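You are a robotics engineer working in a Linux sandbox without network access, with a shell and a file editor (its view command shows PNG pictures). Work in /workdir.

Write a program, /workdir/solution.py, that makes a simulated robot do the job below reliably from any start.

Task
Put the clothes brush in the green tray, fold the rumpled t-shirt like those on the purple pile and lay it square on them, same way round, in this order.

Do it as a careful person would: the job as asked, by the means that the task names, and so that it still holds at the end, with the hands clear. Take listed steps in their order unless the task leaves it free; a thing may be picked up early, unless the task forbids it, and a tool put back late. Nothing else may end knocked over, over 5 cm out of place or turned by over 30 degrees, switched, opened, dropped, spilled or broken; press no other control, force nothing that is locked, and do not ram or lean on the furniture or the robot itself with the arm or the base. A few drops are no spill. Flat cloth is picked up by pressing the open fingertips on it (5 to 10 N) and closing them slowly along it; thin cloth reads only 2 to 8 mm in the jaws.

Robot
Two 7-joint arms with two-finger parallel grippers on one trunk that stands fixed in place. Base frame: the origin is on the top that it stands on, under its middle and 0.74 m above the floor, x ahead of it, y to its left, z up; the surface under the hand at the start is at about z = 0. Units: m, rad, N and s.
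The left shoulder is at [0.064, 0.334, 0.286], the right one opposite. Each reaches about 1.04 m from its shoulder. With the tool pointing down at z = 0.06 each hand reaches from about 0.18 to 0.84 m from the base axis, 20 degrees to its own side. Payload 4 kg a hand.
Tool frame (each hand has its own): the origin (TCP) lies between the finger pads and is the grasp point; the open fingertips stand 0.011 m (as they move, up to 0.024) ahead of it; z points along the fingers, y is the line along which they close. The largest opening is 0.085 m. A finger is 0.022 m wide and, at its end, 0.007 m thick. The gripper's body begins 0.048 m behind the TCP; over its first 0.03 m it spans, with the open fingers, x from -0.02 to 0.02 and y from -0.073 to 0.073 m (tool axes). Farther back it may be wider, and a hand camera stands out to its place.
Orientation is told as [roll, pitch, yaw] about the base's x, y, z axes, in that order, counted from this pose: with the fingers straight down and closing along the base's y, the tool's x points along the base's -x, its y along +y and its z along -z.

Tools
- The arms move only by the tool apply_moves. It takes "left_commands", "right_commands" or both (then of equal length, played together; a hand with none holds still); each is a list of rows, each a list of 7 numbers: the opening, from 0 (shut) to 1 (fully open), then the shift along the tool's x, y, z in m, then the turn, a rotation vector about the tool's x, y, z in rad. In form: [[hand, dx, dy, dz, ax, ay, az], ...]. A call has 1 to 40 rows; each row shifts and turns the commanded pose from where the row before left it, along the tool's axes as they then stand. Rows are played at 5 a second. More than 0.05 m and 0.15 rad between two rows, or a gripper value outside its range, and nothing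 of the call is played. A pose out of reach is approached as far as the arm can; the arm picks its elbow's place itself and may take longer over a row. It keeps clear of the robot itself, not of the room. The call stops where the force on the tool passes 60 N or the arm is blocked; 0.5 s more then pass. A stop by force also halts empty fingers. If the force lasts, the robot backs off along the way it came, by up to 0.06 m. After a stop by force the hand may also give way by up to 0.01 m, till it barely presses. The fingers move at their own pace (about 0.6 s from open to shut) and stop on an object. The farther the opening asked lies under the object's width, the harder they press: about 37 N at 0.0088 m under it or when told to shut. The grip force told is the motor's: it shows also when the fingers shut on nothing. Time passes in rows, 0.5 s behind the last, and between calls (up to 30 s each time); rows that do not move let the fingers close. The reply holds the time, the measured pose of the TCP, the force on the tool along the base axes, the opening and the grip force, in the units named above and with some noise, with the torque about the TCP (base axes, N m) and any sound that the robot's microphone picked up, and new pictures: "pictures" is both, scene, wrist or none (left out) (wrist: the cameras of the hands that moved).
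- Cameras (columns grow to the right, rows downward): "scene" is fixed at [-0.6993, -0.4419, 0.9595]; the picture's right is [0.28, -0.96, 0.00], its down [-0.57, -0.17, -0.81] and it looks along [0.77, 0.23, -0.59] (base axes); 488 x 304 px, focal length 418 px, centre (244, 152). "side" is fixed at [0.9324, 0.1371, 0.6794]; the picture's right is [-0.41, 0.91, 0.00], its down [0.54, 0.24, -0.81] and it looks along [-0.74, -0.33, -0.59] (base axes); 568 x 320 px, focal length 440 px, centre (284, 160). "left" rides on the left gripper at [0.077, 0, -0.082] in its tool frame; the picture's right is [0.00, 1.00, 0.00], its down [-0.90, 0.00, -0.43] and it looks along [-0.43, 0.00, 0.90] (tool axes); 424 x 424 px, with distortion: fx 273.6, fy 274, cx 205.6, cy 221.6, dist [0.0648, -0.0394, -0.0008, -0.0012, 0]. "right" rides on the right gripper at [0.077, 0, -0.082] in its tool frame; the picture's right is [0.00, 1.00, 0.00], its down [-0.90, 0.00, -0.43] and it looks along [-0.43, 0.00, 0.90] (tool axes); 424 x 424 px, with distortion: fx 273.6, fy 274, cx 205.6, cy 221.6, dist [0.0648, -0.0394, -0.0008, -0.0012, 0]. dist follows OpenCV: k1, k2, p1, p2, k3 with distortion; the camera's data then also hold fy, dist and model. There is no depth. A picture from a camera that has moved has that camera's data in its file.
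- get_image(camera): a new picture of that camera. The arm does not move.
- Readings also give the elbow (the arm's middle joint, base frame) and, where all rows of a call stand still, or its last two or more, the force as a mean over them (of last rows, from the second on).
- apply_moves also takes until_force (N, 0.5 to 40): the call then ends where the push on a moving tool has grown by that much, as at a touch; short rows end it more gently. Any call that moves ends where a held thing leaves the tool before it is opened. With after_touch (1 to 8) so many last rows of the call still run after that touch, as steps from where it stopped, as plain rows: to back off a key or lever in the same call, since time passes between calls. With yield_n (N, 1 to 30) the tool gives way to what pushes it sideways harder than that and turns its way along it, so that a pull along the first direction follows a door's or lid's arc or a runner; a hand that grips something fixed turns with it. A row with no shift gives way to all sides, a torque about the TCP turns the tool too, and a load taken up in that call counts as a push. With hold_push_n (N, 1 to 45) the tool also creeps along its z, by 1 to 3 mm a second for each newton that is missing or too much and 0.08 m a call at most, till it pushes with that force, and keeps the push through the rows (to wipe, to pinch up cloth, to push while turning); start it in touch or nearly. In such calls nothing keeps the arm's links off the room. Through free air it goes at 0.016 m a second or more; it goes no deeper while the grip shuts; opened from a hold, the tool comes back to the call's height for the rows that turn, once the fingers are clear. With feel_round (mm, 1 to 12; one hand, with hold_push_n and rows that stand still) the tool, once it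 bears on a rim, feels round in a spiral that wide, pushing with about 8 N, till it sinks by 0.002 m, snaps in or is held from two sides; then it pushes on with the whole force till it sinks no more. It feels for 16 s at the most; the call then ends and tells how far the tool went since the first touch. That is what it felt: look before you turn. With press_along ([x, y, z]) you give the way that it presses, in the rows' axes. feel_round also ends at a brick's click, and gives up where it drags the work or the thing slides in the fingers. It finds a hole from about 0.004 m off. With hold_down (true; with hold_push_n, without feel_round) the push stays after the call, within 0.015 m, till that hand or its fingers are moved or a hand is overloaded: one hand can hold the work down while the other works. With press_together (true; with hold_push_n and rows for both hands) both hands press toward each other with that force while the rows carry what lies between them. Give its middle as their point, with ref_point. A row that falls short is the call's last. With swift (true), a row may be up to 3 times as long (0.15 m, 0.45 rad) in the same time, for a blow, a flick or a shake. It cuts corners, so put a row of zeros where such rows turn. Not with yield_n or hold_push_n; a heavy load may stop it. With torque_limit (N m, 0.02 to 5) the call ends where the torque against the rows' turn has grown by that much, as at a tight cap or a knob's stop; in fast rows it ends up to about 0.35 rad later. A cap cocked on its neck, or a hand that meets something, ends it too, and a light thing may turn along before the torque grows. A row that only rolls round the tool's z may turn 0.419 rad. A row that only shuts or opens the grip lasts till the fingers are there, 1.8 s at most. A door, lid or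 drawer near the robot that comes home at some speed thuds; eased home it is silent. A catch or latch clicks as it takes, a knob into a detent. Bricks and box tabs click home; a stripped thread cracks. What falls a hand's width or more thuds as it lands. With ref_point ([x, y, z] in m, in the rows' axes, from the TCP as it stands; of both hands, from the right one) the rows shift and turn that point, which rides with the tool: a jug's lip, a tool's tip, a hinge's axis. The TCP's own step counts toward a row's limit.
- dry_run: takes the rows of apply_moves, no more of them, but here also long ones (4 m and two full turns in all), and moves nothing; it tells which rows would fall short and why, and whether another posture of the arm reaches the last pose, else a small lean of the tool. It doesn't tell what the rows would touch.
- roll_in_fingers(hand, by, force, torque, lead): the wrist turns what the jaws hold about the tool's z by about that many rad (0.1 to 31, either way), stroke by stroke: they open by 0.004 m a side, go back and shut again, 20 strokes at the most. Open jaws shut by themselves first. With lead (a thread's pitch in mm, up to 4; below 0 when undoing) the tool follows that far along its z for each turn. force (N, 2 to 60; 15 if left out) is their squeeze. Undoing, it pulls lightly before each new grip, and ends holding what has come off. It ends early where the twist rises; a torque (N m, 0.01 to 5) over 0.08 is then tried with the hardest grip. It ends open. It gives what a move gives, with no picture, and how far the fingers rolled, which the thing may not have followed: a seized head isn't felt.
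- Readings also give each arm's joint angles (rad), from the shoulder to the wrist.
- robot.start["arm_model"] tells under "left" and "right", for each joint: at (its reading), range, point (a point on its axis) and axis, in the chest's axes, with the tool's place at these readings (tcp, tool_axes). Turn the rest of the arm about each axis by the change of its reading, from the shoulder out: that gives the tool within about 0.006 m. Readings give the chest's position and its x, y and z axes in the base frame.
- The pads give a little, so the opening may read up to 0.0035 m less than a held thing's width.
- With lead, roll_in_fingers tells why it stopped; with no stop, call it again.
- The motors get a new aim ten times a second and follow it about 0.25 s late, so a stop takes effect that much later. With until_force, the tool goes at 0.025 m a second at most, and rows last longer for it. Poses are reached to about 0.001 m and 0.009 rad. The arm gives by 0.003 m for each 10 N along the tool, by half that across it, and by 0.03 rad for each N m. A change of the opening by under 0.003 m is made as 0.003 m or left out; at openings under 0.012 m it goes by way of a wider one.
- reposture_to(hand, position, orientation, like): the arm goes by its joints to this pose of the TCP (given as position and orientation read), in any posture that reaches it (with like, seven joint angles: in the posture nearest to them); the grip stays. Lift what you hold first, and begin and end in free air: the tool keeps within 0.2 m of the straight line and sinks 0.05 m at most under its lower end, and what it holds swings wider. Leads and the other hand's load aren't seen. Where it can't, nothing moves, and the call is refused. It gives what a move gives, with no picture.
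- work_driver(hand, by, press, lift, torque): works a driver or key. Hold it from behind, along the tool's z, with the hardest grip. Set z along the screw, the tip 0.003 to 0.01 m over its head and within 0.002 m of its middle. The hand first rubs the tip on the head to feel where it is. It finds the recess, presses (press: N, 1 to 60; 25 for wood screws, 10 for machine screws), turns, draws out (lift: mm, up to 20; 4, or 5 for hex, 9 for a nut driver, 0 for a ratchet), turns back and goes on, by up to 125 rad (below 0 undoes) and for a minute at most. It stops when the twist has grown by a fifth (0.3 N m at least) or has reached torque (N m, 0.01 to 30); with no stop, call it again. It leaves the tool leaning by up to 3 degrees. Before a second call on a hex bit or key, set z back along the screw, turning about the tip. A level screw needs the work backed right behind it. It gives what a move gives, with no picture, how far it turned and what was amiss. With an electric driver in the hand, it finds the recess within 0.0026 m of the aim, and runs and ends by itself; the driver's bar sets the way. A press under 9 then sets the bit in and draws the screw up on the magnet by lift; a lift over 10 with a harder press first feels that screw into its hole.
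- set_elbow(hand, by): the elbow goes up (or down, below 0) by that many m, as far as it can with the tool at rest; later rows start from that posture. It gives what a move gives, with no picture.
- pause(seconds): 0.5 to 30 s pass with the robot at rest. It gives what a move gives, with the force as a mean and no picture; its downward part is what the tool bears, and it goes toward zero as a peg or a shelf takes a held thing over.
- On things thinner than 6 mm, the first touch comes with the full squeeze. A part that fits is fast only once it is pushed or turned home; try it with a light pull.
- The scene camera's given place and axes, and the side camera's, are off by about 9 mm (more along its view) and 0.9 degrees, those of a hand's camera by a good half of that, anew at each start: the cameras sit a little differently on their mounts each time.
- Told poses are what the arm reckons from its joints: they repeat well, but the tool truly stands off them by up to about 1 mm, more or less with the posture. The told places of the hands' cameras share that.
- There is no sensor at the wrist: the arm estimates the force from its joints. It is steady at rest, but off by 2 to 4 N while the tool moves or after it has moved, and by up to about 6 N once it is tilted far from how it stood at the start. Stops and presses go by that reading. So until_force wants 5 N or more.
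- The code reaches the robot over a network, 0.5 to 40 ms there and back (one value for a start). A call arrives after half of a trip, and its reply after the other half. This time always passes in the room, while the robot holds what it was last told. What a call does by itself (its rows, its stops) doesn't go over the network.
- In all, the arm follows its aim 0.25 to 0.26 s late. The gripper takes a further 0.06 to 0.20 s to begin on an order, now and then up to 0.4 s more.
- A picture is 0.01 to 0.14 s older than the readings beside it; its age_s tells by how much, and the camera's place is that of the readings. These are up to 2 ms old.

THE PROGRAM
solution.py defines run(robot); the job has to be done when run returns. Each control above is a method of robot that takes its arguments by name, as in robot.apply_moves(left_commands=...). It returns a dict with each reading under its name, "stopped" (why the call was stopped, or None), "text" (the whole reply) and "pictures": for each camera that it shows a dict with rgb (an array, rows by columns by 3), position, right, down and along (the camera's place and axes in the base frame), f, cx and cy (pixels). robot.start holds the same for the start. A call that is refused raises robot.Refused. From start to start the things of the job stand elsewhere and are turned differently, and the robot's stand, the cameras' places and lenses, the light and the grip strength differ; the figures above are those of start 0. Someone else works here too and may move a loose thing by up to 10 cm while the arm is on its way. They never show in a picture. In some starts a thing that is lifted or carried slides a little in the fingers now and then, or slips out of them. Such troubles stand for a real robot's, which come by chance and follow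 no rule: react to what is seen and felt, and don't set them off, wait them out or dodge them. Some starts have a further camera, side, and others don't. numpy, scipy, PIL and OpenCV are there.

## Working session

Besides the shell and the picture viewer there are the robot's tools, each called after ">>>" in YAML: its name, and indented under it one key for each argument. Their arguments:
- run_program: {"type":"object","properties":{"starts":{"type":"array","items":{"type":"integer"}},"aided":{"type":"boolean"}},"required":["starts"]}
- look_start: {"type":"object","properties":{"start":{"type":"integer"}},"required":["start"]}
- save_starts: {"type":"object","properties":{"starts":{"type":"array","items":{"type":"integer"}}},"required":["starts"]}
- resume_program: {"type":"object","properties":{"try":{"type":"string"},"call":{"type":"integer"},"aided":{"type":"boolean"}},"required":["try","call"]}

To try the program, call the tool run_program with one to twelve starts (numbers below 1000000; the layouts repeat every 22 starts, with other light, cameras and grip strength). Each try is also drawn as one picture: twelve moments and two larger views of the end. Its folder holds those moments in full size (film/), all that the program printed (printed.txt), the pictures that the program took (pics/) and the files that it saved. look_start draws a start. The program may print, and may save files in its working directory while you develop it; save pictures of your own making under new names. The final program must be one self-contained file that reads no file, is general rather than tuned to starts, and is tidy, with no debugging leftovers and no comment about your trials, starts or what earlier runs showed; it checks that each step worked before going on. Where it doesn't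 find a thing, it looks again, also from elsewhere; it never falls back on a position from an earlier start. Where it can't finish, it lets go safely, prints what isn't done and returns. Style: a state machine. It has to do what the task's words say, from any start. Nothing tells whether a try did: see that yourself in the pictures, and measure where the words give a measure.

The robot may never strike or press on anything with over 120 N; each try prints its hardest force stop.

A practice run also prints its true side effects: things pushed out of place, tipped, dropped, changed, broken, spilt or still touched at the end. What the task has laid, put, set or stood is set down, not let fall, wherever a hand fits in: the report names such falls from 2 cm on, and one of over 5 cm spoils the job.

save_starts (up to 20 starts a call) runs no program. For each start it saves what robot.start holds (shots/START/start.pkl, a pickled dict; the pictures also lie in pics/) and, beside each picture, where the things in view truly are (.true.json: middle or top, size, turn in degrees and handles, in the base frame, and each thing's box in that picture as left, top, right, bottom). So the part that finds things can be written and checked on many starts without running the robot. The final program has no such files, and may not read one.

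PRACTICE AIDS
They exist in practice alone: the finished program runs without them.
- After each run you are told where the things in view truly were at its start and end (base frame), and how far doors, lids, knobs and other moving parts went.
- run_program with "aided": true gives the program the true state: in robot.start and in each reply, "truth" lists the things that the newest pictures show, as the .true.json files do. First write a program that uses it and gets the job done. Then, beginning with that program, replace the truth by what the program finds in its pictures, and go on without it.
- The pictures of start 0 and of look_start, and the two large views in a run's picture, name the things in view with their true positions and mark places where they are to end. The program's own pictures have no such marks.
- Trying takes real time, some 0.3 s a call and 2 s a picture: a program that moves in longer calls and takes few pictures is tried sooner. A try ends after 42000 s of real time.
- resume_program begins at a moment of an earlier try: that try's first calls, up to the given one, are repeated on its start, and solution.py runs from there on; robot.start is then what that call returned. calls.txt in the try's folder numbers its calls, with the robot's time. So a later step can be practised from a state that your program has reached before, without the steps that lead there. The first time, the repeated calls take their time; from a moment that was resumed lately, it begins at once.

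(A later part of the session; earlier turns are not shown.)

```bash
cd /workdir; cat dev/src/30_sight.py dev/src/40_shirt.py
```

```text
# ----------------------------------------------------------------------------- seeing

UNSEEN, TABLE, FLOOR, PURPLE, GREEN, WOOD, ELSE = range(7)
WOODEN = (WOOD, FLOOR)  # pale wood has the colour of the floor
PILE_HEIGHT, TRAY_HEIGHT, BRUSH_HEIGHT, FURNITURE_HEIGHT = 0.062, 0.025, 0.034, 0.13
PILE_LENGTH, PILE_WIDTH, TRAY_LENGTH, TRAY_WIDTH = 0.229, 0.189, 0.212, 0.132
# A folded shirt from above, collar towards +x.
PILE_OUTLINE = np.array([-0.114 - 0.094j, 0.094 - 0.094j, 0.114 - 0.052j, 0.1, 0.114 + 0.052j, 0.094 + 0.094j,
                         -0.114 + 0.094j])
FREE_ROWS = 250  # the fingers cover the hand cameras' pictures below this row


def colours(rgb):
    """Warmth, greenness and brightness; the first two do not depend on the exposure."""
    red, green, blue = np.moveaxis(cv2.GaussianBlur(np.float32(rgb), (0, 0), 1.0) + 4, -1, 0)
    return np.log(red / blue), np.log(green * green / (red * blue)), (red + green + blue) / 3


def table_colour(pictures):
    """Warmth and greenness of the table, the least warm of the large bright surfaces."""
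    warmth, greenness, brightness = np.concatenate([colours(p["rgb"][:FREE_ROWS]) for p in pictures], 1)
    bright = (brightness > 0.6 * np.percentile(brightness, 90)) & (np.abs(greenness) < 0.4) & (warmth > -0.3)
    table = bright & (np.abs(warmth - np.percentile(warmth[bright], 10)) < 0.08)
    return np.median(warmth[table]), np.median(greenness[table])


class View:
    """A hand camera's picture, with each pixel sorted by what it shows."""

    def __init__(self, picture, robot_balls, finger_width, white, squint=0j):
        self.picture, self.position = picture, np.asarray(picture["position"])
        axes = np.array([picture["right"], picture["down"], picture["along"]])
        self.axes = Rotation.from_rotvec([squint.imag, squint.real, 0]).as_matrix().T @ axes
        warmth, greenness, brightness = colours(picture["rgb"])
        warmth, greenness = warmth - white[0], greenness - white[1]
        neutral = (np.abs(warmth) < 0.2) & (np.abs(greenness) < 0.2)
        self.light = brightness / (np.percentile(brightness[neutral], 90) if neutral.any() else 128)
        self.labels = np.select(
            [neutral & (self.light > 0.35),
             (greenness < -0.55) & (np.abs(warmth) < 0.45),
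             greenness > 0.7,
             (warmth > 0.25) & (warmth < 0.76) & (np.abs(greenness - 0.1) < 0.2) & (self.light > 0.25),
             (warmth > 0.7) & (greenness > -0.1) & (self.light > 0.35)],
            [TABLE, PURPLE, GREEN, FLOOR, WOOD], ELSE).astype(np.uint8)
        self.hide_robot(robot_balls, finger_width)

    def hide_robot(self, balls, finger_width):
        self.labels[-14:] = UNSEEN
        if finger_width > 0.08:
            self.labels[FREE_ROWS:, :118] = self.labels[FREE_ROWS:, 292:] = UNSEEN
        else:
            self.labels[FREE_ROWS - 10:] = UNSEEN
        for first, second in zip(balls[:-1], balls[1:]):
            for ball in np.linspace(first, second, 4) if np.linalg.norm(first - second) < 0.13 else [first]:
                offset = self.axes @ (ball[:3] - self.position)
                if offset[2] > 0.08 and np.hypot(*offset[:2]) < 1.3 * offset[2]:
                    radius = self.picture["f"] * (ball[3] + 0.008) * np.linalg.norm(offset) / offset[2] ** 2
                    cv2.circle(self.labels, [int(v) for v in self.pixels(ball[:3])], int(radius), UNSEEN, -1)

    def pixels(self, positions):
        offset = (positions - self.position) @ self.axes.T
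        x, y = np.clip(np.moveaxis(offset[..., :2] / np.maximum(offset[..., 2:], 1e-3), -1, 0), -1.3, 1.3)
        k1, k2, p1, p2, k3 = self.picture.get("dist", np.zeros(5))
        r2 = x * x + y * y
        gain = 1 + r2 * (k1 + r2 * (k2 + r2 * k3))
        x, y = x * gain + 2 * p1 * x * y + p2 * (r2 + 2 * x * x), y * gain + p1 * (r2 + 2 * y * y) + 2 * p2 * x * y
        return (np.float32(x * self.picture["f"] + self.picture["cx"]),
                np.float32(y * self.picture.get("fy", self.picture["f"]) + self.picture["cy"]))

    def from_above(self, height=0.0, image=None):
        """The labels (or another image of the picture's size) on the grid, at this height."""
        blend = cv2.INTER_NEAREST if image is None else cv2.INTER_LINEAR
        return cv2.remap(self.labels if image is None else image, *self.pixels(xyz(GRID, height)), blend)

    def shadow(self, box, height):
        """The cells that a box of this height covers or hides."""
        eye = flat(self.position)
        top = eye + (box.corners(0.012) - eye) * self.position[2] / (self.position[2] - height)
        return drawn(hull(np.append(box.corners(0.012), top)))


def merged(views, height=0.0):
    """Labels on the grid, each from the first view that sees the cell."""
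    labels = np.zeros(GRID.shape, np.uint8)
    for view in views:
        labels = np.where(labels == UNSEEN, view.from_above(height), labels)
    return labels


def solid(mask, gap=0.014):
    """A mask with its print, holes and specks removed."""
    return opened(ndimage.binary_fill_holes(closed(ndimage.binary_opening(mask), gap)), 0.004)


def squint_between(first, second):
    """A camera's error of aim, from two views straight down from one point with different yaw."""
    common = (np.abs(GRID - flat(first.position)) < 0.36)
    images = []
    for view in (first, second):
        common &= outside(view.from_above() == UNSEEN) > 0.04
        light = np.log(view.light)
        images.append(view.from_above(image=light - cv2.GaussianBlur(light, (0, 0), 8)))
    try:
        match, warp = cv2.findTransformECC(images[1], images[0], np.eye(2, 3, dtype=np.float32),
                                           cv2.MOTION_TRANSLATION, (3, 60, 1e-5), np.uint8(common), 5)
    except cv2.error:
        return 0j
    shift = CELL * complex(warp[1, 2], warp[0, 2])
    squint = shift / (first.position[2] * (flat(second.axes[0]) - flat(first.axes[0])))
    return squint if match > 0.6 and abs(squint) < 0.035 else 0j


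def camera_pose(point, height, yaw, pitch=0.0):
    """The tool's pose that puts its camera there, looking down with the picture's top towards `yaw`."""
    axes = tool_axes(yaw, (CAMERA_PITCH + pitch) * np.exp(1j * np.asarray(yaw)))
    return xyz(point, height) - axes @ CAMERA_IN_TOOL, axes


class Eyes:
    """Takes the hand cameras to where they see what is asked for."""

    def __init__(self, robot, arms):
        self.robot, self.arms = robot, arms
        self.white, self.squint = {}, dict.fromkeys(HANDS, 0j)

    def shoot(self, hand):
        balls = np.vstack([body(hand, self.arms.joints(hand))[:9], body(OTHER[hand], self.arms.joints(OTHER[hand])),
                           MAST_BALLS])
        return self.robot.get_image(camera=hand)["pictures"][hand], balls, self.arms.width(hand)

    def view(self, hand):
        return View(*self.shoot(hand), self.white[hand], self.squint[hand])

    def survey(self, distance=0.3):
        """Views all round both arms. The first two also tell each camera's colours and aim."""
        shots = {hand: [] for hand in HANDS}
        for swings, yaw in (((0.2, 0.2), 0.55), ((0.2, 0.2), -0.55), ((1.1, -0.4), 0), ((1.1, -1.1), 0),
                            ((-0.4, 1.1), 0), ((-1.1, 1.1), 0)):
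            goals = {}
            for hand, swing, side in zip(HANDS, swings, (1, -1)):
                goals[hand] = camera_pose(BASE[hand] + distance * np.exp(1j * side * swing), 0.64,
                                          side * (swing + yaw))
            self.arms.travel(goals)
            for hand in HANDS:
                shots[hand].append(self.shoot(hand))
        for hand in HANDS:
            self.white[hand] = table_colour([shot[0] for shot in shots[hand]])
            self.squint[hand] = squint_between(*[View(*shot, self.white[hand]) for shot in shots[hand][:2]])
        return [View(*shot, self.white[hand], self.squint[hand]) for hand in HANDS for shot in shots[hand]]

    def look(self, points, height=0.66, unlike=()):
        """One view that shows as many of the points as can be, from elsewhere than the views `unlike`."""
        points = np.atleast_1d(points)
        points = points[::len(points) // 80 + 1]
        distance, swing, yaw, pitch = (values.ravel() for values in np.meshgrid(
            np.arange(0.18, 0.8, 0.05), np.arange(-1.5, 1.55, 0.15), [-0.5, 0, 0.5], [-0.15, 0, 0.2]))
        options = []
        for hand in HANDS:
            eye = BASE[hand] + distance * np.exp(1j * swing)
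            positions, axes = camera_pose(eye, height, swing + yaw, pitch)
            joints, strain = posture(hand, positions, axes)
            rays = (xyz(points, 0) - xyz(eye, height)[:, None]) @ axes @ turn_about(1, -CAMERA_PITCH)
            up, side = rays[..., 0] / rays[..., 2], np.abs(rays[..., 1] / rays[..., 2])
            missed = np.minimum(ramp(up, 0.55, 0.8) + ramp(up, 0.08, -0.1) + ramp(side, 0.5, 0.74), 1).mean(1)
            behind = np.minimum(ramp(off_segment(BASE[OTHER[hand]], eye[:, None], points), 0.12, 0.05), 1).mean(1)
            cost = 6 * (missed + behind) + 2 * strain + np.abs(points.mean() - eye) / height
            for view in unlike:
                cost += 3 * (np.abs(flat(view.position) - eye) < 0.12)
            balls = body(hand, joints, Arms.ELBOW_SLACK)
            room = np.minimum(self.arms.site.gap(balls),
                              gap_between(balls, body(OTHER[hand], posture(OTHER[hand], *parked(OTHER[hand]))[0])))
            best = np.argmin(cost + 99 * (room < 0.04))
            options.append((cost[best] + 4 * self.arms.holds(hand), hand, positions[best], axes[best]))
        _, hand, position, axes = min(options, key=lambda option: option[0])
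        self.arms.travel({hand: (position, axes)})
        return self.view(hand)


def fit_outline(outline, mask, unseen, near, search, along=0j):
    """Where, near a point, the points of an outline lie best on a mask's edge: centre, direction and misfit.

    If `along` is given, the direction is roughly that.
    """
    distance, seen = outside(mask), outside(unseen) > 0.012

    def misfit(params):
        place, turn = params[:, :1] + 1j * params[:, 1:2], np.exp(1j * params[:, 2:])
        edge, inner = (place + turn * outline * scale for scale in (1, 0.6))
        return (np.where(at(seen, edge), np.minimum(np.abs(between_cells(distance, edge)), 0.014), 0.012).mean(1)
                + 0.03 * (at(seen, inner) & ~at(mask, inner)).mean(1)
                + 0.004 * abs(along) * ramp(np.abs(np.angle(turn[:, 0] * np.conj(along))), 0.6, 1.2))

    guesses = np.random.default_rng(0).uniform(-1, 1, (3000, 3)) * [search, search, np.pi] + [near.real, near.imag, 0]
    (x, y, angle), cost = minimise(misfit, guesses, [0.012, 0.012, 0.12], keep=8)
    return complex(x, y), np.exp(1j * angle), cost


def find_tray(views, within):
    """The green tray's rim, or None."""
    labels = merged(views, TRAY_HEIGHT - 0.004)
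    rim = Box(0j, 1, TRAY_LENGTH, TRAY_WIDTH)
    for patch in patches(solid(labels == GREEN, 0.03) & within, 0.015):
        centre, along, misfit = fit_outline(spaced(rim.corners(), 48), patch, labels == UNSEEN, GRID[patch].mean(), 0.03)
        if misfit < 0.006:
            return replace(rim, centre=centre, along=along)
    return None


def find_brush(views, within, height):
    """The brush's wooden back, taken to be at this height; or None."""
    labels = merged(views, height)
    for patch in patches(opened(closed(np.isin(labels, WOODEN), 0.004), 0.004) & within, 0.0015):
        box = Box.around(patch)
        if 0.115 < box.length < 0.19 and box.width < 0.075 and np.mean(labels[patch] == WOOD) > 0.15:
            return box
    return None


def print_on(pile, labels):
    """The middle of the print that shows on the pile, or None."""
    emblem = pile.mask(-0.018) & np.isin(labels, (TABLE, ELSE))
    return GRID[emblem].mean() if area(emblem) > 3e-4 else None


def find_pile(views, near, search=0.12):
    """The pile near a point, with `along` towards its collar, and how ill the outline fits."""
    top, foot = merged(views, PILE_HEIGHT - 0.006), merged(views, 0.01)
    gap = 0.025 if area((top == WOOD) & (np.abs(GRID - near) < 0.12)) > 0.002 else 0.008
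    purple = solid(np.isin(top, (PURPLE, WOOD)), gap) & solid(np.isin(foot, (PURPLE, WOOD, UNSEEN)), gap)
    outline = spaced(PILE_OUTLINE, 48)
    centre, along, misfit = fit_outline(outline, purple, top == UNSEEN, near, search)
    emblem = print_on(Box(centre, along, PILE_WIDTH, PILE_WIDTH), top)
    if emblem is not None and abs(centre - emblem) > 0.012:
        centre, along, misfit = fit_outline(outline, purple, top == UNSEEN, centre, 0.03, unit(centre - emblem))
    return Box(centre, along, PILE_LENGTH, PILE_WIDTH), misfit


def pick_out_pile(views, within):
    """Of the purple things in view, the one that is squared up or has the brush on it; or None."""
    top, options = merged(views, PILE_HEIGHT), [(0.01, None)]
    for patch in patches(opened(solid(np.isin(top, (PURPLE, WOOD)) & within), 0.03), 0.02):
        if area(patch & (top == PURPLE)) > 0.012:
            near = GRID[patch].mean()
            pile, misfit = find_pile(sorted(views, key=lambda view: abs(flat(view.position) - near)), near, 0.2)
            options.append((misfit - 0.006 * (area(pile.mask() & (top == WOOD)) > 0.002), pile))
    return min(options, key=lambda option: option[0])[1]


class Site:
    """The table top and what stands on it."""

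    def __init__(self):
        self.surface = np.zeros(GRID.shape, bool)
        self.obstacles = [(np.zeros(GRID.shape), FURNITURE_HEIGHT)]
        self.pile = self.tray = self.room = self.ease = None

    def chart(self, views):
        """Find the table top, and the furniture on and around it."""
        labels = np.array([view.from_above() for view in views])
        seen = (labels != UNSEEN).sum(0)

        def mostly(*kinds):
            return np.isin(labels, kinds).sum(0) > 0.5 * seen

        things = solid(np.isin(labels, (PURPLE, GREEN)).sum(0) > 0.25 * seen, 0.035)
        robot = np.min([np.abs(GRID - point) for point in (0, *BASE.values())], 0) < 0.1
        tops = patches(opened(closed(mostly(TABLE) | things | robot, 0.015), 0.03), 0.2)
        bare = opened(mostly(TABLE), 0.015) & (tops[0] if tops else False)
        if area(bare) < 0.1:
            raise Setback("the table was not found")
        extent = drawn(hull(GRID[bare]))
        self.surface = tops[0] & extent
        furniture = opened(~self.surface & ~(mostly(FLOOR, TABLE) & ~extent), 0.008)
        self.obstacles = [(outside(furniture), FURNITURE_HEIGHT)]

    def within(self, margin=0.03):
        return outside(self.surface) < margin

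    def arrange(self, pile, tray):
        """Note where the pile and the tray stand, and so where cloth may lie and hands may work."""
        self.pile, self.tray = pile, tray
        furniture, off_pile, off_tray = self.obstacles[0][0], outside(pile.mask(0.006)), outside(tray.mask())
        self.obstacles[1:] = [(off_pile, PILE_HEIGHT), (off_tray, BRUSH_HEIGHT + 0.004)]
        edge = -outside(self.surface)
        self.room = np.min([edge + 0.015, furniture, off_pile, off_tray,
                            *(np.abs(GRID - point) - 0.055 for point in (0, *BASE.values()))], 0)
        cramped = (ramp(furniture, 0.11, 0.06) + ramp(off_pile, 0.06, 0.025) + ramp(off_tray, 0.05, 0.02)
                   + ramp(edge, 0.045, 0.015))
        self.ease = {}
        for hand, base in BASE.items():
            reach = np.abs(GRID - base)
            self.ease[hand] = np.minimum(9, cramped + ramp(reach, 0.66, 0.85) + ramp(reach, 0.28, 0.16)
                                         + ramp(off_segment(0, base, GRID), 0.18, 0.115)
                                         + ramp(off_segment(BASE[OTHER[hand]], base, GRID), 0.2, 0.13))

    def gap(self, balls):
        """The least room between an arm and the site, the mast or its own fixed column."""
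        own = gap_between(balls[..., -len(HAND_BALLS):, :], balls[..., :4, :]) - 0.04
        balls = balls[..., 4:, :]
        cells, heights = cell(flat(balls)), balls[..., 2]
        gaps = np.min([np.hypot(np.maximum(distance[cells], 0), np.maximum(heights - height, 0))
                       for distance, height in self.obstacles], 0) - balls[..., 3]
        gaps[..., -FINGER_BALLS:] += 0.02
        table = (heights - balls[..., 3])[..., :-FINGER_BALLS]
        return np.min([gaps.min(-1), table.min(-1), gap_between(balls, MAST_BALLS) - 0.01, own], 0)


# ----------------------------------------------------------------------------- the shirt

# The spread shirt in its own plane: x across, y from the hem to the collar.
HEM, ARMPIT, CUFF, SLEEVE, NECK, THROAT = 0.152, 0.152 + 0.24j, 0.195 + 0.227j, 0.245 + 0.305j, 0.052 + 0.42j, 0.403j
HALF_OUTLINE = np.array([HEM, ARMPIT, CUFF, SLEEVE, NECK])
OUTLINE = np.concatenate([HALF_OUTLINE, [THROAT], -np.conj(HALF_OUTLINE[::-1])])
OFF_SHIRT = outside(drawn(OUTLINE))
MIDDLE = 0.22j
EMBLEM = Box(0.285j, 1j, 0.08, 0.125)
# Where the shirt is taken hold of: a point of its outline, and the way in from there.
HOLDS = {"hem": (HEM, unit(-1 + 1j)), "sleeve": (SLEEVE, unit(-1 - 0.22j)),
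         "shoulder": (0.13 + 0.3735j, unit(-0.51 - 0.86j))}
INSET, EDGE_INSET = 0.023, 0.019  # of a pinch, from a corner and from an edge


def sided(own, side):
    return own if side > 0 else -np.conj(own)


def hold_point(name, side):
    point, inward = HOLDS[name]
    return sided(point + INSET * inward, side)


@dataclass
class Lie:
    """How the shirt lies: placed at `origin`, turned by `turn`, and flat but for one crease.

    What would be to the right of the line through `crease` along `ridge` is folded over to its left.
    The fields may be arrays, to try many lies at once.
    """
    origin: complex
    turn: complex
    crease: complex = -9j
    ridge: complex = 1

    def spread(self, own):
        return self.origin + self.turn * own

    def own(self, point):
        return (point - self.origin) / self.turn

    def depth(self, point):
        return cross(self.ridge, point - self.crease)

    def across(self, point):
        return mirror(point, self.crease, self.ridge)

    def place(self, own):
        point = self.spread(own)
        return np.where(self.depth(point) < 0, self.across(point), point)

    def layers(self, point):
        """The signed distances of a point from the unfolded part and from the flap."""
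        return at(OFF_SHIRT, self.own(point)), at(OFF_SHIRT, self.own(self.across(point)))

    def off(self, point):
        return np.maximum(np.minimum(*self.layers(point)), -self.depth(point))


def fit_lie(mask, creased, near=None):
    """The lie that best explains a silhouette (among those `near` a given one), and its misfit in metres."""
    distance, contour = outside(mask), border(mask)
    edge, outline, middle = spaced(contour, 64), spaced(OUTLINE, 56), GRID[mask].mean()
    rng = np.random.default_rng(0)

    def lies(params):
        x, y, angle, offset, slant = np.moveaxis(params[..., None], -2, 0)
        turn, ridge = np.exp(1j * angle), np.exp(1j * slant)
        return Lie(x + 1j * y - turn * MIDDLE, turn, middle - 1j * ridge * offset, ridge)

    def misfit(params):
        lie = lies(params)
        return (np.clip(at(distance, lie.place(outline)), 0, 0.04).mean(1)
                + np.minimum(np.abs(lie.off(edge)), 0.04).mean(1))

    creases = [(9.0, 0.0)]
    if creased:
        ring = flat(cv2.approxPolyDP(np.float32(xyz(hull(contour), 0)[:, :2]), 0.01, True)[:, 0])
        sides = np.roll(ring, -1) - ring
        creases = [(cross(unit(sides[k]), middle - ring[k]), np.angle(sides[k]))
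                   for k in np.argsort(-np.abs(sides))[:7] if abs(sides[k]) > 0.07]
    centre, angle, scatter = middle, 0.0, [0.12, 0.12, np.pi, 0, 0]
    if near:
        creases = [(near.depth(middle), np.angle(near.ridge))]
        centre, angle, scatter = near.spread(MIDDLE), np.angle(near.turn), [0.04, 0.04, 0.2, 0.03, 0.15]
    fits = [minimise(misfit, rng.uniform(-1, 1, (4000, 5)) * scatter + [centre.real, centre.imag, angle, *crease],
                     [0.02, 0.02, 0.12, 0.006, 0.03]) for crease in creases]
    params, cost = min(fits, key=lambda fit: fit[1])
    return Lie(*(complex(value[0]) for value in vars(lies(params)).values())), cost


@dataclass
class Grip:
    """A place to pinch, and the direction for the jaws to close in."""
    point: complex
    closing: complex


class Cloth:
    """The shirt as seen from above: its silhouette, and what shows of its print."""

    def __init__(self, mask, emblem=None):
        self.mask, self.emblem, self.points = mask, emblem, GRID[mask]
        self.middle = self.points.mean()

    @staticmethod
    def extreme(points, outward):
        reach = dot(outward, points)
        return points[reach > reach.max() - 0.005].mean() + 0.003 * outward

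    def edge(self, near, outward, breadth=FINGER_WIDTH):
        """Where a line through a point leaves the cloth."""
        offsets = (self.points - near) / outward
        offsets = offsets[(np.abs(offsets.real) < 0.06) & (np.abs(offsets.imag) < breadth / 2)]
        if not len(offsets):
            raise Setback("an edge of the shirt was not found")
        return near + outward * (offsets.real.max() + CELL / 2)

    def tip_grip(self, tip, inset=0.014):
        inward = unit(self.points[np.abs(self.points - tip) < 0.05].mean() - tip)
        return Grip(tip + inset * inward, 1j * inward)

    def tips(self):
        """The corners that stick out."""
        found = []
        for outward in np.exp(1j * np.arange(0, 2 * np.pi, 0.13)):
            tip = self.extreme(self.points, outward)
            bulk = np.mean(at(self.mask, tip + 0.04 * np.exp(1j * np.arange(0, 2 * np.pi, 0.1))))
            found.append((bulk, tip))
        tips = []
        for bulk, tip in sorted(found, key=lambda entry: entry[0]):
            if (bulk < 0.42 or len(tips) < 2) and at(self.mask, self.tip_grip(tip, 0.012).point) \
                    and all(abs(tip - other) > 0.05 for other in tips):
                tips.append(tip)
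        return tips

    def hold_grip(self, lie, hold, partner):
        """The grip on a named part, or None if the part is missing or shares its place with another."""
        own, inward = (sided(value, hold[1]) for value in HOLDS[hold[0]])
        point = complex(lie.place(own))
        outward, closing = (unit(point - complex(lie.place(own + 0.005 * way)))
                            for way in (inward, 1j * unit(hold_point(*partner) - hold_point(*hold))))
        near = self.points[np.abs(self.points - point) < 0.05]
        if len(near) < 30:
            return None
        if lie.depth(point) < 0.05:
            tip = self.extreme(near, lie.ridge * np.sign(dot(lie.ridge, point - self.middle)))
            return self.tip_grip(tip, 0.02) if abs(tip - point) < 0.042 and hold[0] != "shoulder" else None
        if max(lie.layers(point - INSET * outward)) < 0.02:
            return None
        if hold[0] == "shoulder":
            near = near[np.abs(cross(outward, near - point)) < 0.012]
        tip = self.extreme(near, outward) if len(near) else np.inf
        return Grip(tip - INSET * outward, closing) if abs(tip - point) < 0.035 else None

    def sleeve_tip(self, lie, side):
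        own = lie.own(self.points)
        return self.extreme(self.points[np.abs(own.imag - SLEEVE.imag) < 0.06], side * lie.turn)

    def side_grips(self, lie, side, hem_shift, sleeve_shift):
        """The points to take for folding one side over: by the hem, and on the sleeve."""
        outward, up = side * lie.turn, 1j * lie.turn
        hem = self.edge(self.edge(lie.spread(side * 0.11 + 0.02j), -up) + 0.02 * (up + outward) + hem_shift * up,
                        outward)
        sleeve = self.edge(self.sleeve_tip(lie, side) - 0.006 * up, outward, 0.012)
        return [hem - EDGE_INSET * outward, sleeve - (INSET + sleeve_shift) * outward]

    def end_grips(self, box):
        """The two corners of a folded shirt that are farthest from the collar."""
        offsets = (self.points - box.centre) / box.along
        across = offsets.imag[offsets.real < 0.06 - box.length / 2]
        return [self.edge(box.centre + box.along * (0.03 - box.length / 2 + 1j * place), -box.along)
                + EDGE_INSET * box.along for place in (across.max() - 0.017, across.min() + 0.017)]

    def squared(self, along):
        """A folded shirt's box, with its axis near `along`, and how far its edges stray from straight lines."""
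        for _ in range(3):
            offsets = (self.points - self.middle) / along
            start, end = np.quantile(offsets.real, [0.002, 0.998])
            places = np.linspace(start + 0.02, end - 0.035, 12)
            slices = [offsets.imag[np.abs(offsets.real - place) < 0.008] for place in places]
            right, left = np.array([(across.min(), across.max()) for across in slices]).T
            slope, shift = np.polyfit(places, (left + right) / 2, 1)
            box = Box(self.middle + along * ((start + end) / 2 * (1 + 1j * slope) + 1j * shift),
                      along * unit(1 + 1j * slope), end - start + CELL / 2, np.max(left - right))
            along = box.along
        return box, max(np.ptp(edge - np.polyval(np.polyfit(places, edge, 1), places)) for edge in (left, right))

    def flat_lie(self, lie):
        """The lie fitted to the body alone, if that is flat and the sleeves are out; else None."""
        trunk = spaced(OUTLINE, 100)
        trunk = trunk[np.abs(trunk.real) < HEM + 0.001]
        centre, turn, _ = fit_outline(trunk - MIDDLE, self.mask, self.mask & False, lie.spread(MIDDLE), 0.02, lie.turn)
        lie = Lie(centre - turn * MIDDLE, turn)
        off, across = lie.off(GRID), np.abs(lie.own(GRID).real)
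        missing = (outside(self.mask) > 0.004) & (off < -0.01) & (across < 0.125)
        sleeves = min(abs(lie.own(self.sleeve_tip(lie, side)).real) for side in (1, -1))
        return lie if area(missing) < 2e-4 and area(self.mask & (off > 0.025)) < 3e-4 and sleeves > 0.185 else None

    def face(self, lie):
        """1 if the unfolded part lies with its print up, -1 if down, 0 if that can't be told."""
        printed = GRID[self.emblem]
        near_emblem = EMBLEM.mask(0.025)
        up, down = (at(near_emblem, lie.own(points)).sum() * CELL ** 2 for points in (printed, lie.across(printed)))
        if max(up, down) > 4e-4:
            return 1 if up > down else -1
        own = GRID[EMBLEM.mask()]
        bare = np.maximum(*lie.layers(lie.place(own))) > 0.015
        if bare.mean() < 0.3:
            return 0
        return -1 if np.median(lie.depth(lie.spread(own[bare]))) > 0 else 1
```

```bash
cd /workdir; cat dev/src/48_brush.py dev/src/60_job.py; cat dev/x3.py
```

```text
# ----------------------------------------------------------------------------- planning for the brush

def brush_poses(hand, point, height, yaw, tilt):
    """Poses for a grip on the level brush, and above it: their strain, and the arm's body."""
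    axes = tool_axes(yaw, tilt * np.exp(1j * yaw))
    joints, strain = posture(hand, xyz(point, np.array([height, 0.24])), axes[..., None, :, :])
    return axes, strain.max(-1), body(hand, joints)


def plan_into_tray(site, hand, tilt):
    """The cost and the tool's axes for setting the brush down in the tray."""
    askew = np.array([0, 0, 0.2, 0.2, -0.2, -0.2])
    axes, strain, balls = brush_poses(hand, site.tray.centre, BRUSH_HEIGHT,
                                      np.angle(site.tray.along) + askew + np.pi * np.arange(6), tilt)
    cost = strain + 2 * np.abs(askew) + ramp(gap_between(balls[..., 4:, :], MAST_BALLS).min(-1), 0.05, 0.01)
    cost += UNFIT * (strain > 1.3)
    return cost.min(), axes[cost.argmin()]


def plan_brush(site, brush, height):
    """The hand, tilt and tool axes for taking the brush, such that it can go on into the tray."""
    options = []
    for hand in HANDS:
        for tilt in np.arange(-6, 7) * 0.1:
            axes, strain, balls = brush_poses(hand, brush.centre, height,
                                              np.angle(brush.along) + np.array([0, np.pi]), tilt)
            cost = strain + tilt ** 2 + ramp(site.gap(balls[..., :-2, :]).min(-1), 0.02, 0.003) + UNFIT * (strain > 1.3)
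            options.append((cost.min() + min(plan_into_tray(site, hand, tilt)[0], 20), hand, tilt, axes[cost.argmin()]))
    cost, *choice = min(options, key=lambda option: option[0])
    if cost >= UNFIT:
        raise Setback("the brush is out of reach")
    return choice


# ----------------------------------------------------------------------------- the job

class Job:
    """The state machine. Each state is a method that does its step and returns the next state."""

    STEPS = "put the brush in the green tray", "fold the t-shirt", "lay it on the pile"
    MAX_SETBACKS, MAX_PINCHES = 14, 32

    def __init__(self, robot):
        self.site = Site()
        self.arms = Arms(robot, self.site)
        self.eyes = Eyes(robot, self.arms)
        self.to_do = list(self.STEPS)
        self.fallback = self.survey
        self.surveys = self.setbacks = self.pinches = 0
        self.brush = self.brush_hand = self.brush_tilt = None
        self.expected = None  # points where the shirt should be
        self.held_at = []  # where the hands last let go of it
        self.cloth = self.lie = self.folded = self.strategy = None
        self.folded_sides, self.hangs = [], []

    def run(self):
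        state = self.survey
        while state and self.setbacks <= self.MAX_SETBACKS and self.pinches <= self.MAX_PINCHES:
            try:
                state = state()
            except Setback as setback:
                print(f"{state.__name__}: {setback}")
                self.setbacks += 1
                self.let_go()
                state = self.fallback
        self.let_go()
        try:
            self.arms.travel({})
        except Setback as setback:
            print(f"The arms stay where they are: {setback}")
        print("Not done: " + "; ".join(self.to_do) if self.to_do else "Done.")

    # ------------------------------------------------------------------------- finding things

    def survey(self):
        """Look all round, and find the table and the things on it."""
        self.fallback = self.survey
        views = self.eyes.survey((0.3, 0.37, 0.25)[self.surveys % 3])
        self.surveys += 1
        self.site.chart(views)
        within = self.site.within()
        pile, tray = pick_out_pile(views, within), find_tray(views, within)
        if pile is None or tray is None:
            raise Setback("the pile or the tray was not found")
        self.site.arrange(pile, tray)
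        shirt, _ = self.shirt_in(views)
        self.expected, self.strategy = GRID[self.site.room > 0 if shirt is None else shirt], None
        if len(self.to_do) < 3:
            return self.inspect
        self.brush = (find_brush(views, pile.mask(0.06), PILE_HEIGHT + BRUSH_HEIGHT)
                      or find_brush(views, self.site.within(-0.01), BRUSH_HEIGHT))
        if self.brush is None:
            raise Setback("the brush was not found")
        return self.take_brush

    def follow_moves(self, view):
        """Note it if this view shows the pile or the tray in a new place."""
        pile, tray = self.site.pile, self.site.tray
        labels = view.from_above(PILE_HEIGHT)
        if np.mean(labels[pile.mask(-0.015)] == TABLE) > 0.15 and np.mean(labels[pile.mask(0.03)] == UNSEEN) < 0.2:
            moved, misfit = find_pile([view], pile.centre)
            pile = moved if misfit < 0.009 else pile
        tray = find_tray([view], self.site.within()) or tray
        if abs(pile.centre - self.site.pile.centre) + abs(tray.centre - self.site.tray.centre) > 0.012:
            self.site.arrange(pile, tray)
            self.strategy = None

    def shirt_in(self, views):
        """The shirt's silhouette in these views (or None), and the labels that it was cut from."""
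        labels = np.zeros(GRID.shape, np.uint8)
        for view in views:
            seen = np.where(view.shadow(self.site.pile, PILE_HEIGHT), UNSEEN, view.from_above(0.004))
            labels = np.where(labels == UNSEEN, seen, labels)
        found = patches(solid((labels == PURPLE) & self.site.within(0.012)), 0.012)
        return (found[0] if found else None), labels

    def see_shirt(self):
        """Look until the whole shirt has been seen."""
        views, wanted = [], self.expected
        never_seen = self.site.room < 0.012
        for _ in range(3):
            views.append(self.eyes.look(wanted, unlike=views))
            self.follow_moves(views[-1])
            shirt, labels = self.shirt_in(views)
            blind = (labels == UNSEEN) & ~never_seen & (True if shirt is None else outside(shirt) < 0.012)
            if area(blind) < 2e-4:
                break
            wanted = GRID[blind]
        if shirt is None:
            self.fallback = self.survey
            raise Setback("the shirt was not found")
        self.cloth = Cloth(shirt, (outside(shirt) < -0.012) & np.isin(labels, (TABLE, ELSE)))
        self.expected = self.cloth.points
        return self.cloth

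    def check_beneath(self, hand, mask, kinds, height, around):
        """Before going down: make sure that a thing is still where it was, and nothing else has come."""
        labels = self.eyes.view(hand).from_above(height)
        near, distance = (np.abs(GRID - around) < 0.09) & (labels != UNSEEN), outside(mask)
        inside, beside = near & (distance < -0.008), near & (distance > 0.02) & (self.site.room > 0.03)
        if np.isin(labels[inside], (TABLE, FLOOR)).sum() > 0.4 * inside.sum() + 10 \
                or np.isin(labels[beside], kinds).sum() > 0.25 * beside.sum() + 20:
            raise Setback("something has been moved")

    # ------------------------------------------------------------------------- the brush

    def see_brush(self):
        """The brush from close by, and the height of its back."""
        views = []
        for height in (0.46, 0.66):
            views.insert(0, self.eyes.look(self.brush.corners(0.03 * height / 0.2), height, unlike=views))
            self.follow_moves(views[0])
            for top in (PILE_HEIGHT + BRUSH_HEIGHT, BRUSH_HEIGHT):
                within = self.site.within(-0.01) if top == BRUSH_HEIGHT else self.site.pile.mask(0.1)
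                brush = find_brush(views, within, top)
                if brush and (top == BRUSH_HEIGHT or at(self.site.pile.mask(), brush.centre)):
                    self.brush = brush
                    return brush, top
        self.fallback = self.survey
        raise Setback("the brush was not found")

    def brush_in_tray(self):
        return at(self.site.tray.mask(-0.002), self.brush.corners(-0.004)).all()

    def take_brush(self):
        self.fallback = self.take_brush
        brush, top = self.see_brush()
        if self.brush_in_tray():
            return self.check_brush
        height = top - 0.009
        hand, self.brush_tilt, axes = plan_brush(self.site, brush, height)
        self.brush_hand = hand
        self.arms.travel({hand: (xyz(brush.centre, height + 0.1), axes)}, 0.072)
        seen = self.eyes.view(hand).from_above(top)
        if np.isin(seen[brush.mask(-0.004) & (seen != UNSEEN)], WOODEN).mean() < 0.75:
            raise Setback("the brush has been moved")
        self.arms.follow(self.arms.straight({hand: [0, 0, -0.06]}, 0.03))
        self.arms.play(self.arms.straight({hand: [0, 0, -0.04]}, 0.02), until_force=8)
        self.arms.set_fingers([hand], 0.022)
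        self.arms.follow(self.arms.straight({hand: [0, 0, 0.24 - height]}))
        if not 0.028 < self.arms.width(hand) < 0.052:
            raise Setback("the brush is not in the fingers")
        return self.place_brush

    def place_brush(self):
        hand = self.brush_hand
        for _ in range(3):
            tray = self.site.tray
            cost, axes = plan_into_tray(self.site, hand, self.brush_tilt)
            if cost >= UNFIT:
                raise Setback("the tray is out of reach")
            self.arms.travel({hand: (xyz(tray.centre, 0.24), axes)})
            self.brush = replace(self.brush, centre=tray.centre)
            self.arms.follow(self.arms.straight({hand: [0, 0, -0.1]}))
            labels = self.eyes.view(hand).from_above(TRAY_HEIGHT / 2)
            if area((labels == GREEN) & ~tray.mask(0.018) & tray.mask(0.15)) < 5e-4 \
                    and area((labels == TABLE) & tray.mask(-0.018)) < 5e-4:
                break
            self.arms.rise([hand], 0.24)
            self.follow_moves(self.eyes.look(tray.corners(0.1)))
        else:
            raise Setback("the tray was not found under the brush")
        self.arms.follow(self.arms.straight({hand: [0, 0, -0.08]}, 0.025))
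        self.arms.play(self.arms.straight({hand: [0, 0, -0.038]}, 0.02), until_force=5)
        self.arms.set_fingers([hand], 0.062)
        self.arms.rise([hand])
        return self.check_brush

    def check_brush(self):
        self.see_brush()
        if not self.brush_in_tray():
            raise Setback("the brush is not in the tray")
        return self.inspect

    # ------------------------------------------------------------------------- handling cloth

    def pinch(self, plan, thick=False):
        """Go to a plan's first points, press the fingertips on the cloth there, and close them."""
        if plan.cost >= UNFIT:
            raise Setback("the shirt cannot be reached for this step")
        arms, low = self.arms, plan.part(1)
        self.pinches += 1
        arms.travel(plan.part(0), PINCH_OPENING)
        for hand, (position, _) in low.items():
            if position[2] < PILE_HEIGHT:
                self.check_beneath(hand, self.cloth.mask, (PURPLE, GREEN), 0.015 if thick else 0.005, flat(position))
        last = 0.04 if thick else 0.03
        arms.trace({hand: ([position + [0, 0, last]], [axes]) for hand, (position, axes) in low.items()}, 0.035)
        if thick:
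            arms.play(arms.straight(dict.fromkeys(low, [0, 0, -last]), rows=2), until_force=8)
        else:
            arms.follow({hand: (position + np.outer([0.016, 0.007, 0], [0, 0, 1]), [axes] * 3)
                         for hand, (position, axes) in low.items()})
        arms.follow(arms.straight(dict.fromkeys(low, [0, 0, 0.002]), rows=5),
                    dict.fromkeys(low, np.linspace(PINCH_OPENING, 0, 6)[1:]))
        self.check_grip(low)

    def check_grip(self, hands):
        if not all(self.arms.holds(hand) for hand in hands):
            raise Setback("the cloth is not in the fingers")

    def carry(self, paths, step):
        self.arms.trace(paths, step)
        self.check_grip(paths)

    def release(self, plan, sweep=0.03):
        """Let go, stroke the pinched pleat out forwards, and take the hands away."""
        arms, hands = self.arms, list(plan.paths)
        self.held_at = [flat(arms.pose[hand][0]) for hand in hands]
        arms.set_fingers(hands, 0.024)
        if sweep:
            arms.follow(arms.straight(dict.fromkeys(hands, xyz(sweep * plan.heading, 0.004)), rows=2))
        arms.trace({hand: ([arms.pose[hand][0] + [0, 0, 0.04], positions[-1]], axes[-2:])
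                    for hand, (positions, axes) in plan.paths.items()}, 0.045)

    def lay(self, plan, thick=False, stretch=0.0):
        """Hang the shirt up and lay it out; two hands first pull it taut, by `stretch` at most."""
        arms, top = self.arms, LIFT_ROWS + 1
        self.pinch(plan, thick)
        self.expected = plan.lands
        if len(plan.paths) == 2:
            slack = (0.02 + stretch / 2) * np.clip((np.arange(len(plan.paths["left"][0])) - 1) / LIFT_ROWS, 0, 1)
            self.carry(plan.widened(-slack).part(slice(2, top + 1)), 0.07)
            line = flat(plan.paths["left"][0][top] - plan.paths["right"][0][top])
            pull = xyz(unit(line) * (0.02 + stretch) / 2, 0)
            arms.play(arms.straight({"left": pull, "right": -pull}, 0.01), until_force=5)
            self.check_grip(HANDS)
            plan = plan.widened(abs(flat(arms.pose["left"][0] - arms.pose["right"][0])) - abs(line) - 0.008)
        else:
            self.carry(plan.part(slice(2, top + 1)), 0.08)
        self.carry(plan.part(slice(top, -1)), 0.055)
        self.release(plan)

    def let_go(self):
        """Set down what the hands hold on a free part of the table, open them and lift them clear."""
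        arms = self.arms
        for attempt in (self.carry_aside, self.set_down, lambda: arms.set_fingers(HANDS, 0.06),
                        lambda: arms.rise(HANDS, 0.2)):
            try:
                attempt()
            except Setback as setback:
                print(f"letting go: {setback}")

    def carry_aside(self):
        """If a hand is up with a load, take it to where the table is free."""
        arms = self.arms
        loaded = [hand for hand in HANDS if arms.holds(hand) and arms.pose[hand][0][2] > 0.095]
        if not loaded:
            return
        hand = min(loaded, key=lambda hand: abs(abs(flat(arms.pose[hand][0]) - BASE[hand]) - 0.45))
        arms.set_fingers([OTHER[hand]], 0.06)
        position, axes = arms.pose[hand]
        cost = self.site.ease[hand] + ramp(self.site.room, 0.2, 0.1) + np.abs(GRID - flat(position))
        place = GRID.ravel()[cost.argmin()]
        turned = turn_about(2, np.angle((place - BASE[hand]) / (flat(position) - BASE[hand]))) @ axes
        arms.travel({hand: (xyz(place, 0.3), turned)})
        self.expected, self.held_at = Box(place, 1, 0.3, 0.3).corners(), []
        if len(self.to_do) == 3:
            self.brush = replace(self.brush, centre=place)

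    def set_down(self):
        arms = self.arms
        heights = {hand: arms.pose[hand][0][2] for hand in HANDS if arms.holds(hand)}
        if heights and min(heights.values()) > 0.04:
            arms.play(arms.straight(dict.fromkeys(heights, [0, 0, min(0.14 - min(heights.values()), 0)]), 0.03))
            arms.play(arms.straight({hand: [0, 0, 0.027 - arms.pose[hand][0][2]] for hand in heights}), until_force=6)

    # ------------------------------------------------------------------------- spreading the shirt

    def inspect(self):
        """See how the shirt lies, and choose what to do with it."""
        self.fallback, self.folded_sides = self.inspect, []
        self.to_do = list(self.STEPS[1:])
        cloth = self.see_shirt()
        self.lie, misfit = fit_lie(cloth.mask, creased=False)
        flat_lie = cloth.flat_lie(self.lie) if misfit < 0.016 else None
        if flat_lie:
            self.lie = flat_lie
            ready = cloth.face(flat_lie) < 0 and self.spreading().can_fold(cloth, flat_lie)
            return self.fold_side if ready else self.spread
        creased, creased_misfit = fit_lie(cloth.mask, creased=True)
        if creased_misfit < 0.8 * misfit:
            self.lie, misfit = creased, creased_misfit
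        if misfit < 0.016:
            return self.spread
        return self.open_strip if len(self.held_at) == 1 else self.draw_out

    def spreading(self):
        self.strategy = self.strategy or Spreading(self.site)
        return self.strategy

    def draw_out(self):
        """Lift the shirt by the corner farthest from where it was last held, and lay it out long."""
        cloth, held = self.cloth, self.held_at or [self.cloth.middle]
        far = {tip: off_segment(tip, held[0], held[-1]) for tip in cloth.tips()}
        plan = plan_draw_out(self.site, cloth, [(cloth.tip_grip(tip), 30 * (max(far.values()) - far[tip]))
                                                for tip in far])
        if plan.cost >= UNFIT:
            inner = GRID[outside(cloth.mask) < -0.012]
            ease = np.min([at(self.site.ease[hand], inner) for hand in HANDS], 0)
            plan = plan_draw_out(self.site, cloth, [(Grip(inner[ease.argmin()], 1), 0)])
        self.lay(plan, thick=True)
        return self.inspect

    def open_strip(self):
        """Take a strip by both its ends, so that it unrolls."""
        tips = self.cloth.tips()
        ends = max(((a, b) for a in tips for b in tips), key=lambda pair: abs(pair[0] - pair[1]))
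        if abs(ends[0] - ends[1]) < MIN_STRIP:
            return self.draw_out
        plan = plan_open_strip(self.site, self.cloth, [self.cloth.tip_grip(tip) for tip in ends])
        if plan.cost >= UNFIT:
            return self.draw_out
        self.lay(plan, stretch=0.07)
        return self.inspect

    def spread(self):
        """Take the shirt by two known parts, and lay it out flat, in the end face down."""
        hang, plan = self.spreading().plan(self.cloth, self.lie, self.hangs[-3:])
        if plan.cost >= UNFIT:
            return self.draw_out
        self.hangs.append(hang)
        self.lay(plan, stretch=0.015)
        return self.inspect

    # ------------------------------------------------------------------------- folding

    def turn_over(self, plan):
        self.pinch(plan)
        self.carry(plan.part(slice(2, -1)), 0.025)
        self.release(plan)

    def start_over(self, reason):
        print(f"Spreading the shirt again: {reason}")
        self.held_at = []
        return self.inspect

    def fold_side(self):
        """Fold one side, with its sleeve, on to the back."""
        plans = {side: plan_side_fold(self.site, self.cloth, self.lie, side)
                 for side in (1, -1) if side not in self.folded_sides}
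        side = min(plans, key=lambda side: plans[side].cost)
        if plans[side].cost >= UNFIT:
            return self.draw_out
        self.turn_over(plans[side])
        self.folded_sides.append(side)
        return self.check_side if len(plans) == 2 else self.check_strip

    def check_side(self):
        self.fallback = self.check_side
        side, cloth = self.folded_sides[0], self.see_shirt()
        lie, misfit = fit_lie(cloth.mask, creased=True, near=side_folded(self.lie, side))
        if misfit > 0.012 or np.abs(lie.depth(lie.spread(sided(CREASE, side)))).max() > 0.022:
            return self.start_over("the first side fold is off")
        self.lie = Lie(lie.origin, lie.turn)
        return self.fold_side

    def check_strip(self):
        self.fallback = self.check_strip
        self.folded, ragged = self.see_shirt().squared(1j * self.lie.turn)
        if ragged > 0.018 or abs(self.folded.width - PILE_WIDTH) > 0.025 or abs(self.folded.length - NECK.imag) > 0.025:
            return self.start_over("the side folds are off")
        return self.fold_across

    def fold_across(self):
        """Fold the hem up to below the collar."""
        plan = plan_cross_fold(self.site, self.cloth, self.folded)
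        if plan.cost >= UNFIT:
            return self.draw_out
        self.turn_over(plan)
        return self.check_packet

    def check_packet(self):
        self.fallback = self.check_packet
        self.folded, ragged = self.see_shirt().squared(self.folded.along)
        if ragged > 0.018 or abs(self.folded.width - PILE_WIDTH) > 0.025 or abs(self.folded.length - PILE_LENGTH) > 0.025:
            return self.start_over("the cross fold is off")
        self.to_do = list(self.STEPS[2:])
        return self.stack

    # ------------------------------------------------------------------------- stacking

    def see_pile(self):
        views = []
        for height in (0.5, 0.6):
            views.insert(0, self.eyes.look(self.site.pile.corners(0.03), height, unlike=views))
            pile, misfit = find_pile(views, self.site.pile.centre)
            if misfit < 0.007:
                self.site.arrange(pile, self.site.tray)
                return pile, merged(views, PILE_HEIGHT)
        self.fallback = self.survey
        raise Setback("the pile was not found")

    def stack(self):
        """Turn the folded shirt over on to the pile."""
        self.see_pile()
        plan = plan_transfer(self.site, self.cloth, self.folded)
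        if plan.cost >= UNFIT:
            return self.draw_out
        self.pinch(plan)
        self.carry(plan.part(slice(2, -1)), 0.03)
        self.release(plan, sweep=0)
        return self.check_stack

    def check_stack(self):
        self.eyes.look(self.site.pile.corners(0.03), 0.5)
        self.to_do = []
        return None


MIN_STRIP = 0.42


def run(robot):
    Job(robot).run()
# crease-lift experiments
P=dict(H=0.13,d=0.15,drag=0.0,stretch=0.005,cx=(0.087,0.091),cy=(0.022,0.365),sweep=0.03,step=0.03,sides=(1,-1),stack=1,sx=0.02,chest=0.224)
FR=[None]; NR=[0]
def rpic(job,name,marks=(),z=0.004,frame=None,view=None):
    v=view or SHIRTVIEW[0]; centre,up=frame or FR[0]; N=400; size=0.56 if frame is None else 0.34
    t=np.linspace(-size/2,size/2,N); fine=centre+up*(-t[:,None]-1j*t[None,:])
    im=cv2.remap(v.picture['rgb'],*v.pixels(xyz(fine,z)),cv2.INTER_CUBIC)[:,:,::-1].copy(); im=(255*(im/255.)**0.6).astype('u1')
    def px(p): q=(p-centre)/up; return int(round((-q.imag/size+.5)*(N-1))),int(round((-q.real/size+.5)*(N-1)))
    for a in np.arange(-6,7)*0.05:
        for b in np.arange(-6,7)*0.05: cv2.circle(im,px(centre+up*complex(a,b)),1,(0,255,255) if b else (255,255,0),-1)
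    for m in marks: cv2.circle(im,px(m),3,(0,255,0),1)
    cv2.putText(im,'%d %s'%(RUN,name),(3,392),0,0.5,(255,255,255),1); NR[0]+=1; cv2.imwrite('r_%02d.png'%NR[0],im)
def xfilm(self,name):
    for cam in('scene','side'):
        p=self.arms.robot.get_image(camera=cam)['pictures'][cam]
        o=np.array([p['right'],p['down'],p['along']])@((self.arms.pose['left'][0]+self.arms.pose['right'][0])/2-[0,0,0.06]-p['position']); u,v=o[:2]/o[2]*p['f']+[p['cx'],p['cy']]; k=0.55*p['f']/o[2]/400
        im=cv2.warpAffine(p['rgb'][:,:,::-1],np.array([[k,0,u-200*k],[0,k,v-200*k]]),(400,400),flags=cv2.INTER_CUBIC|cv2.WARP_INVERSE_MAP); im=(255*(im/255.)**0.6).astype('u1')
        cv2.putText(im,'%d %s'%(RUN,name),(3,392),0,0.5,(255,255,255),1); NR[0]+=1; cv2.imwrite('f_%s_%02d.png'%(cam,NR[0]),im)
def xplan_side(site,lie,side):
    pts=lie.spread(side*np.array(P['cx'])+1j*np.array(P['cy'])); line=unit(pts[1]-pts[0]); out=-1j*side*line
    inward,z,taut=through([(0,ON_CLOTH,0),(P['d'],P['H'],1),(0.02-P['drag'],LAY_HEIGHT,1)],[4,4]).T
    tracks=[np.column_stack([xyz(p-out*inward+e*line*taut*P['stretch']/2,z),np.angle(out)+0*z]) for p,e in zip(pts,(-1,1))]
    return either_way_round(site,tracks,6.0),pts
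def xplan_stack(site,strip):
    pile=site.pile; up=strip.along; start=strip.centre+up*(strip.length/2-P['chest']); hang=P['chest']-0.02
    end=pile.centre+pile.along*(PILE_LENGTH/2-hang); top,brink,low=PILE_HEIGHT+hang+0.03,PILE_HEIGHT+hang-OVERHANG,PILE_HEIGHT+0.022
    keys=[(start,0.001,0),(start+0.7*hang*up,0.8*hang,0),(start+0.8*hang*up,top,0),(end+(hang+0.035)*pile.along,top,1),(end+(hang+0.035)*pile.along,brink+0.005,1),(end+(hang-0.02)*pile.along,brink,1),(end+OVERHANG*pile.along,low+0.006,1),(end,low,1)]
    x,y,z,share=through([(p.real,p.imag,*r) for p,*r in keys],[3,1,6,1,1,3,2]).T; plans=[]; half=strip.width/2-P['sx']
    for s in(1,-1):
        angle=np.angle(s*up)+share*(np.angle(s*pile.along)-np.angle(s*up))
        plans.append(make_plan(site,{h:np.column_stack([xyz(x+1j*y+SIDE[h]*1j*half*np.exp(1j*angle),z),angle]) for h in HANDS},4.0))
    return cheapest(plans),start+np.array([1j,-1j])*half*up
def quick(robot):
    job=Job(robot); job.to_do=job.to_do[1:]; job.site.__dict__.update(SITE); job.site.arrange(Box(0.684+0.386j,np.exp(1j*np.radians(128)),0.229,0.189),Box(0.212-0.170j,np.exp(1j*np.radians(141)),0.212,0.132))
    job.eyes.white=WHITE; job.eyes.squint=SQ; job.expected=0.41+0.18j+0.15*np.exp(1j*np.arange(7))
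    job.lie=Lie(0.3242-0.0047j,0.9232-0.3844j); FR[0]=(job.lie.spread(0.2j),1j*job.lie.turn); return job
def experiment(robot):
    job=quick(robot); job.see_shirt()
    try:
        if len(P['sides'])==2: job.lie=job.cloth.flat_lie(job.lie) or job.lie
        for side in P['sides']:
            plan,pts=xplan_side(job.site,job.lie,side); rpic(job,'side',pts); job.pinch(plan)
            job.carry(plan.part(slice(2,6)),P['step']); xfilm(job,'top'); job.carry(plan.part(slice(6,-1)),P['step']); xfilm(job,'low'); job.release(plan,P['sweep']); job.see_shirt()
        strip,_=job.cloth.squared(1j*job.lie.turn); job.see_pile(); plan,pts=xplan_stack(job.site,strip); rpic(job,'strip',pts)
        if P['stack']:
            job.pinch(plan)
            for a,b in((2,6),(6,12),(12,14),(14,19)): job.carry(plan.part(slice(a,b)),P['step']); xfilm(job,str(b))
            job.release(plan,0); job.check_stack()
    except Setback as e: print('setback',e); xfilm(job,'fail')
SITE,WHITE,SQ=pickle.load(open('/workdir/tmp/state81.pkl','rb'))
run=experiment
```

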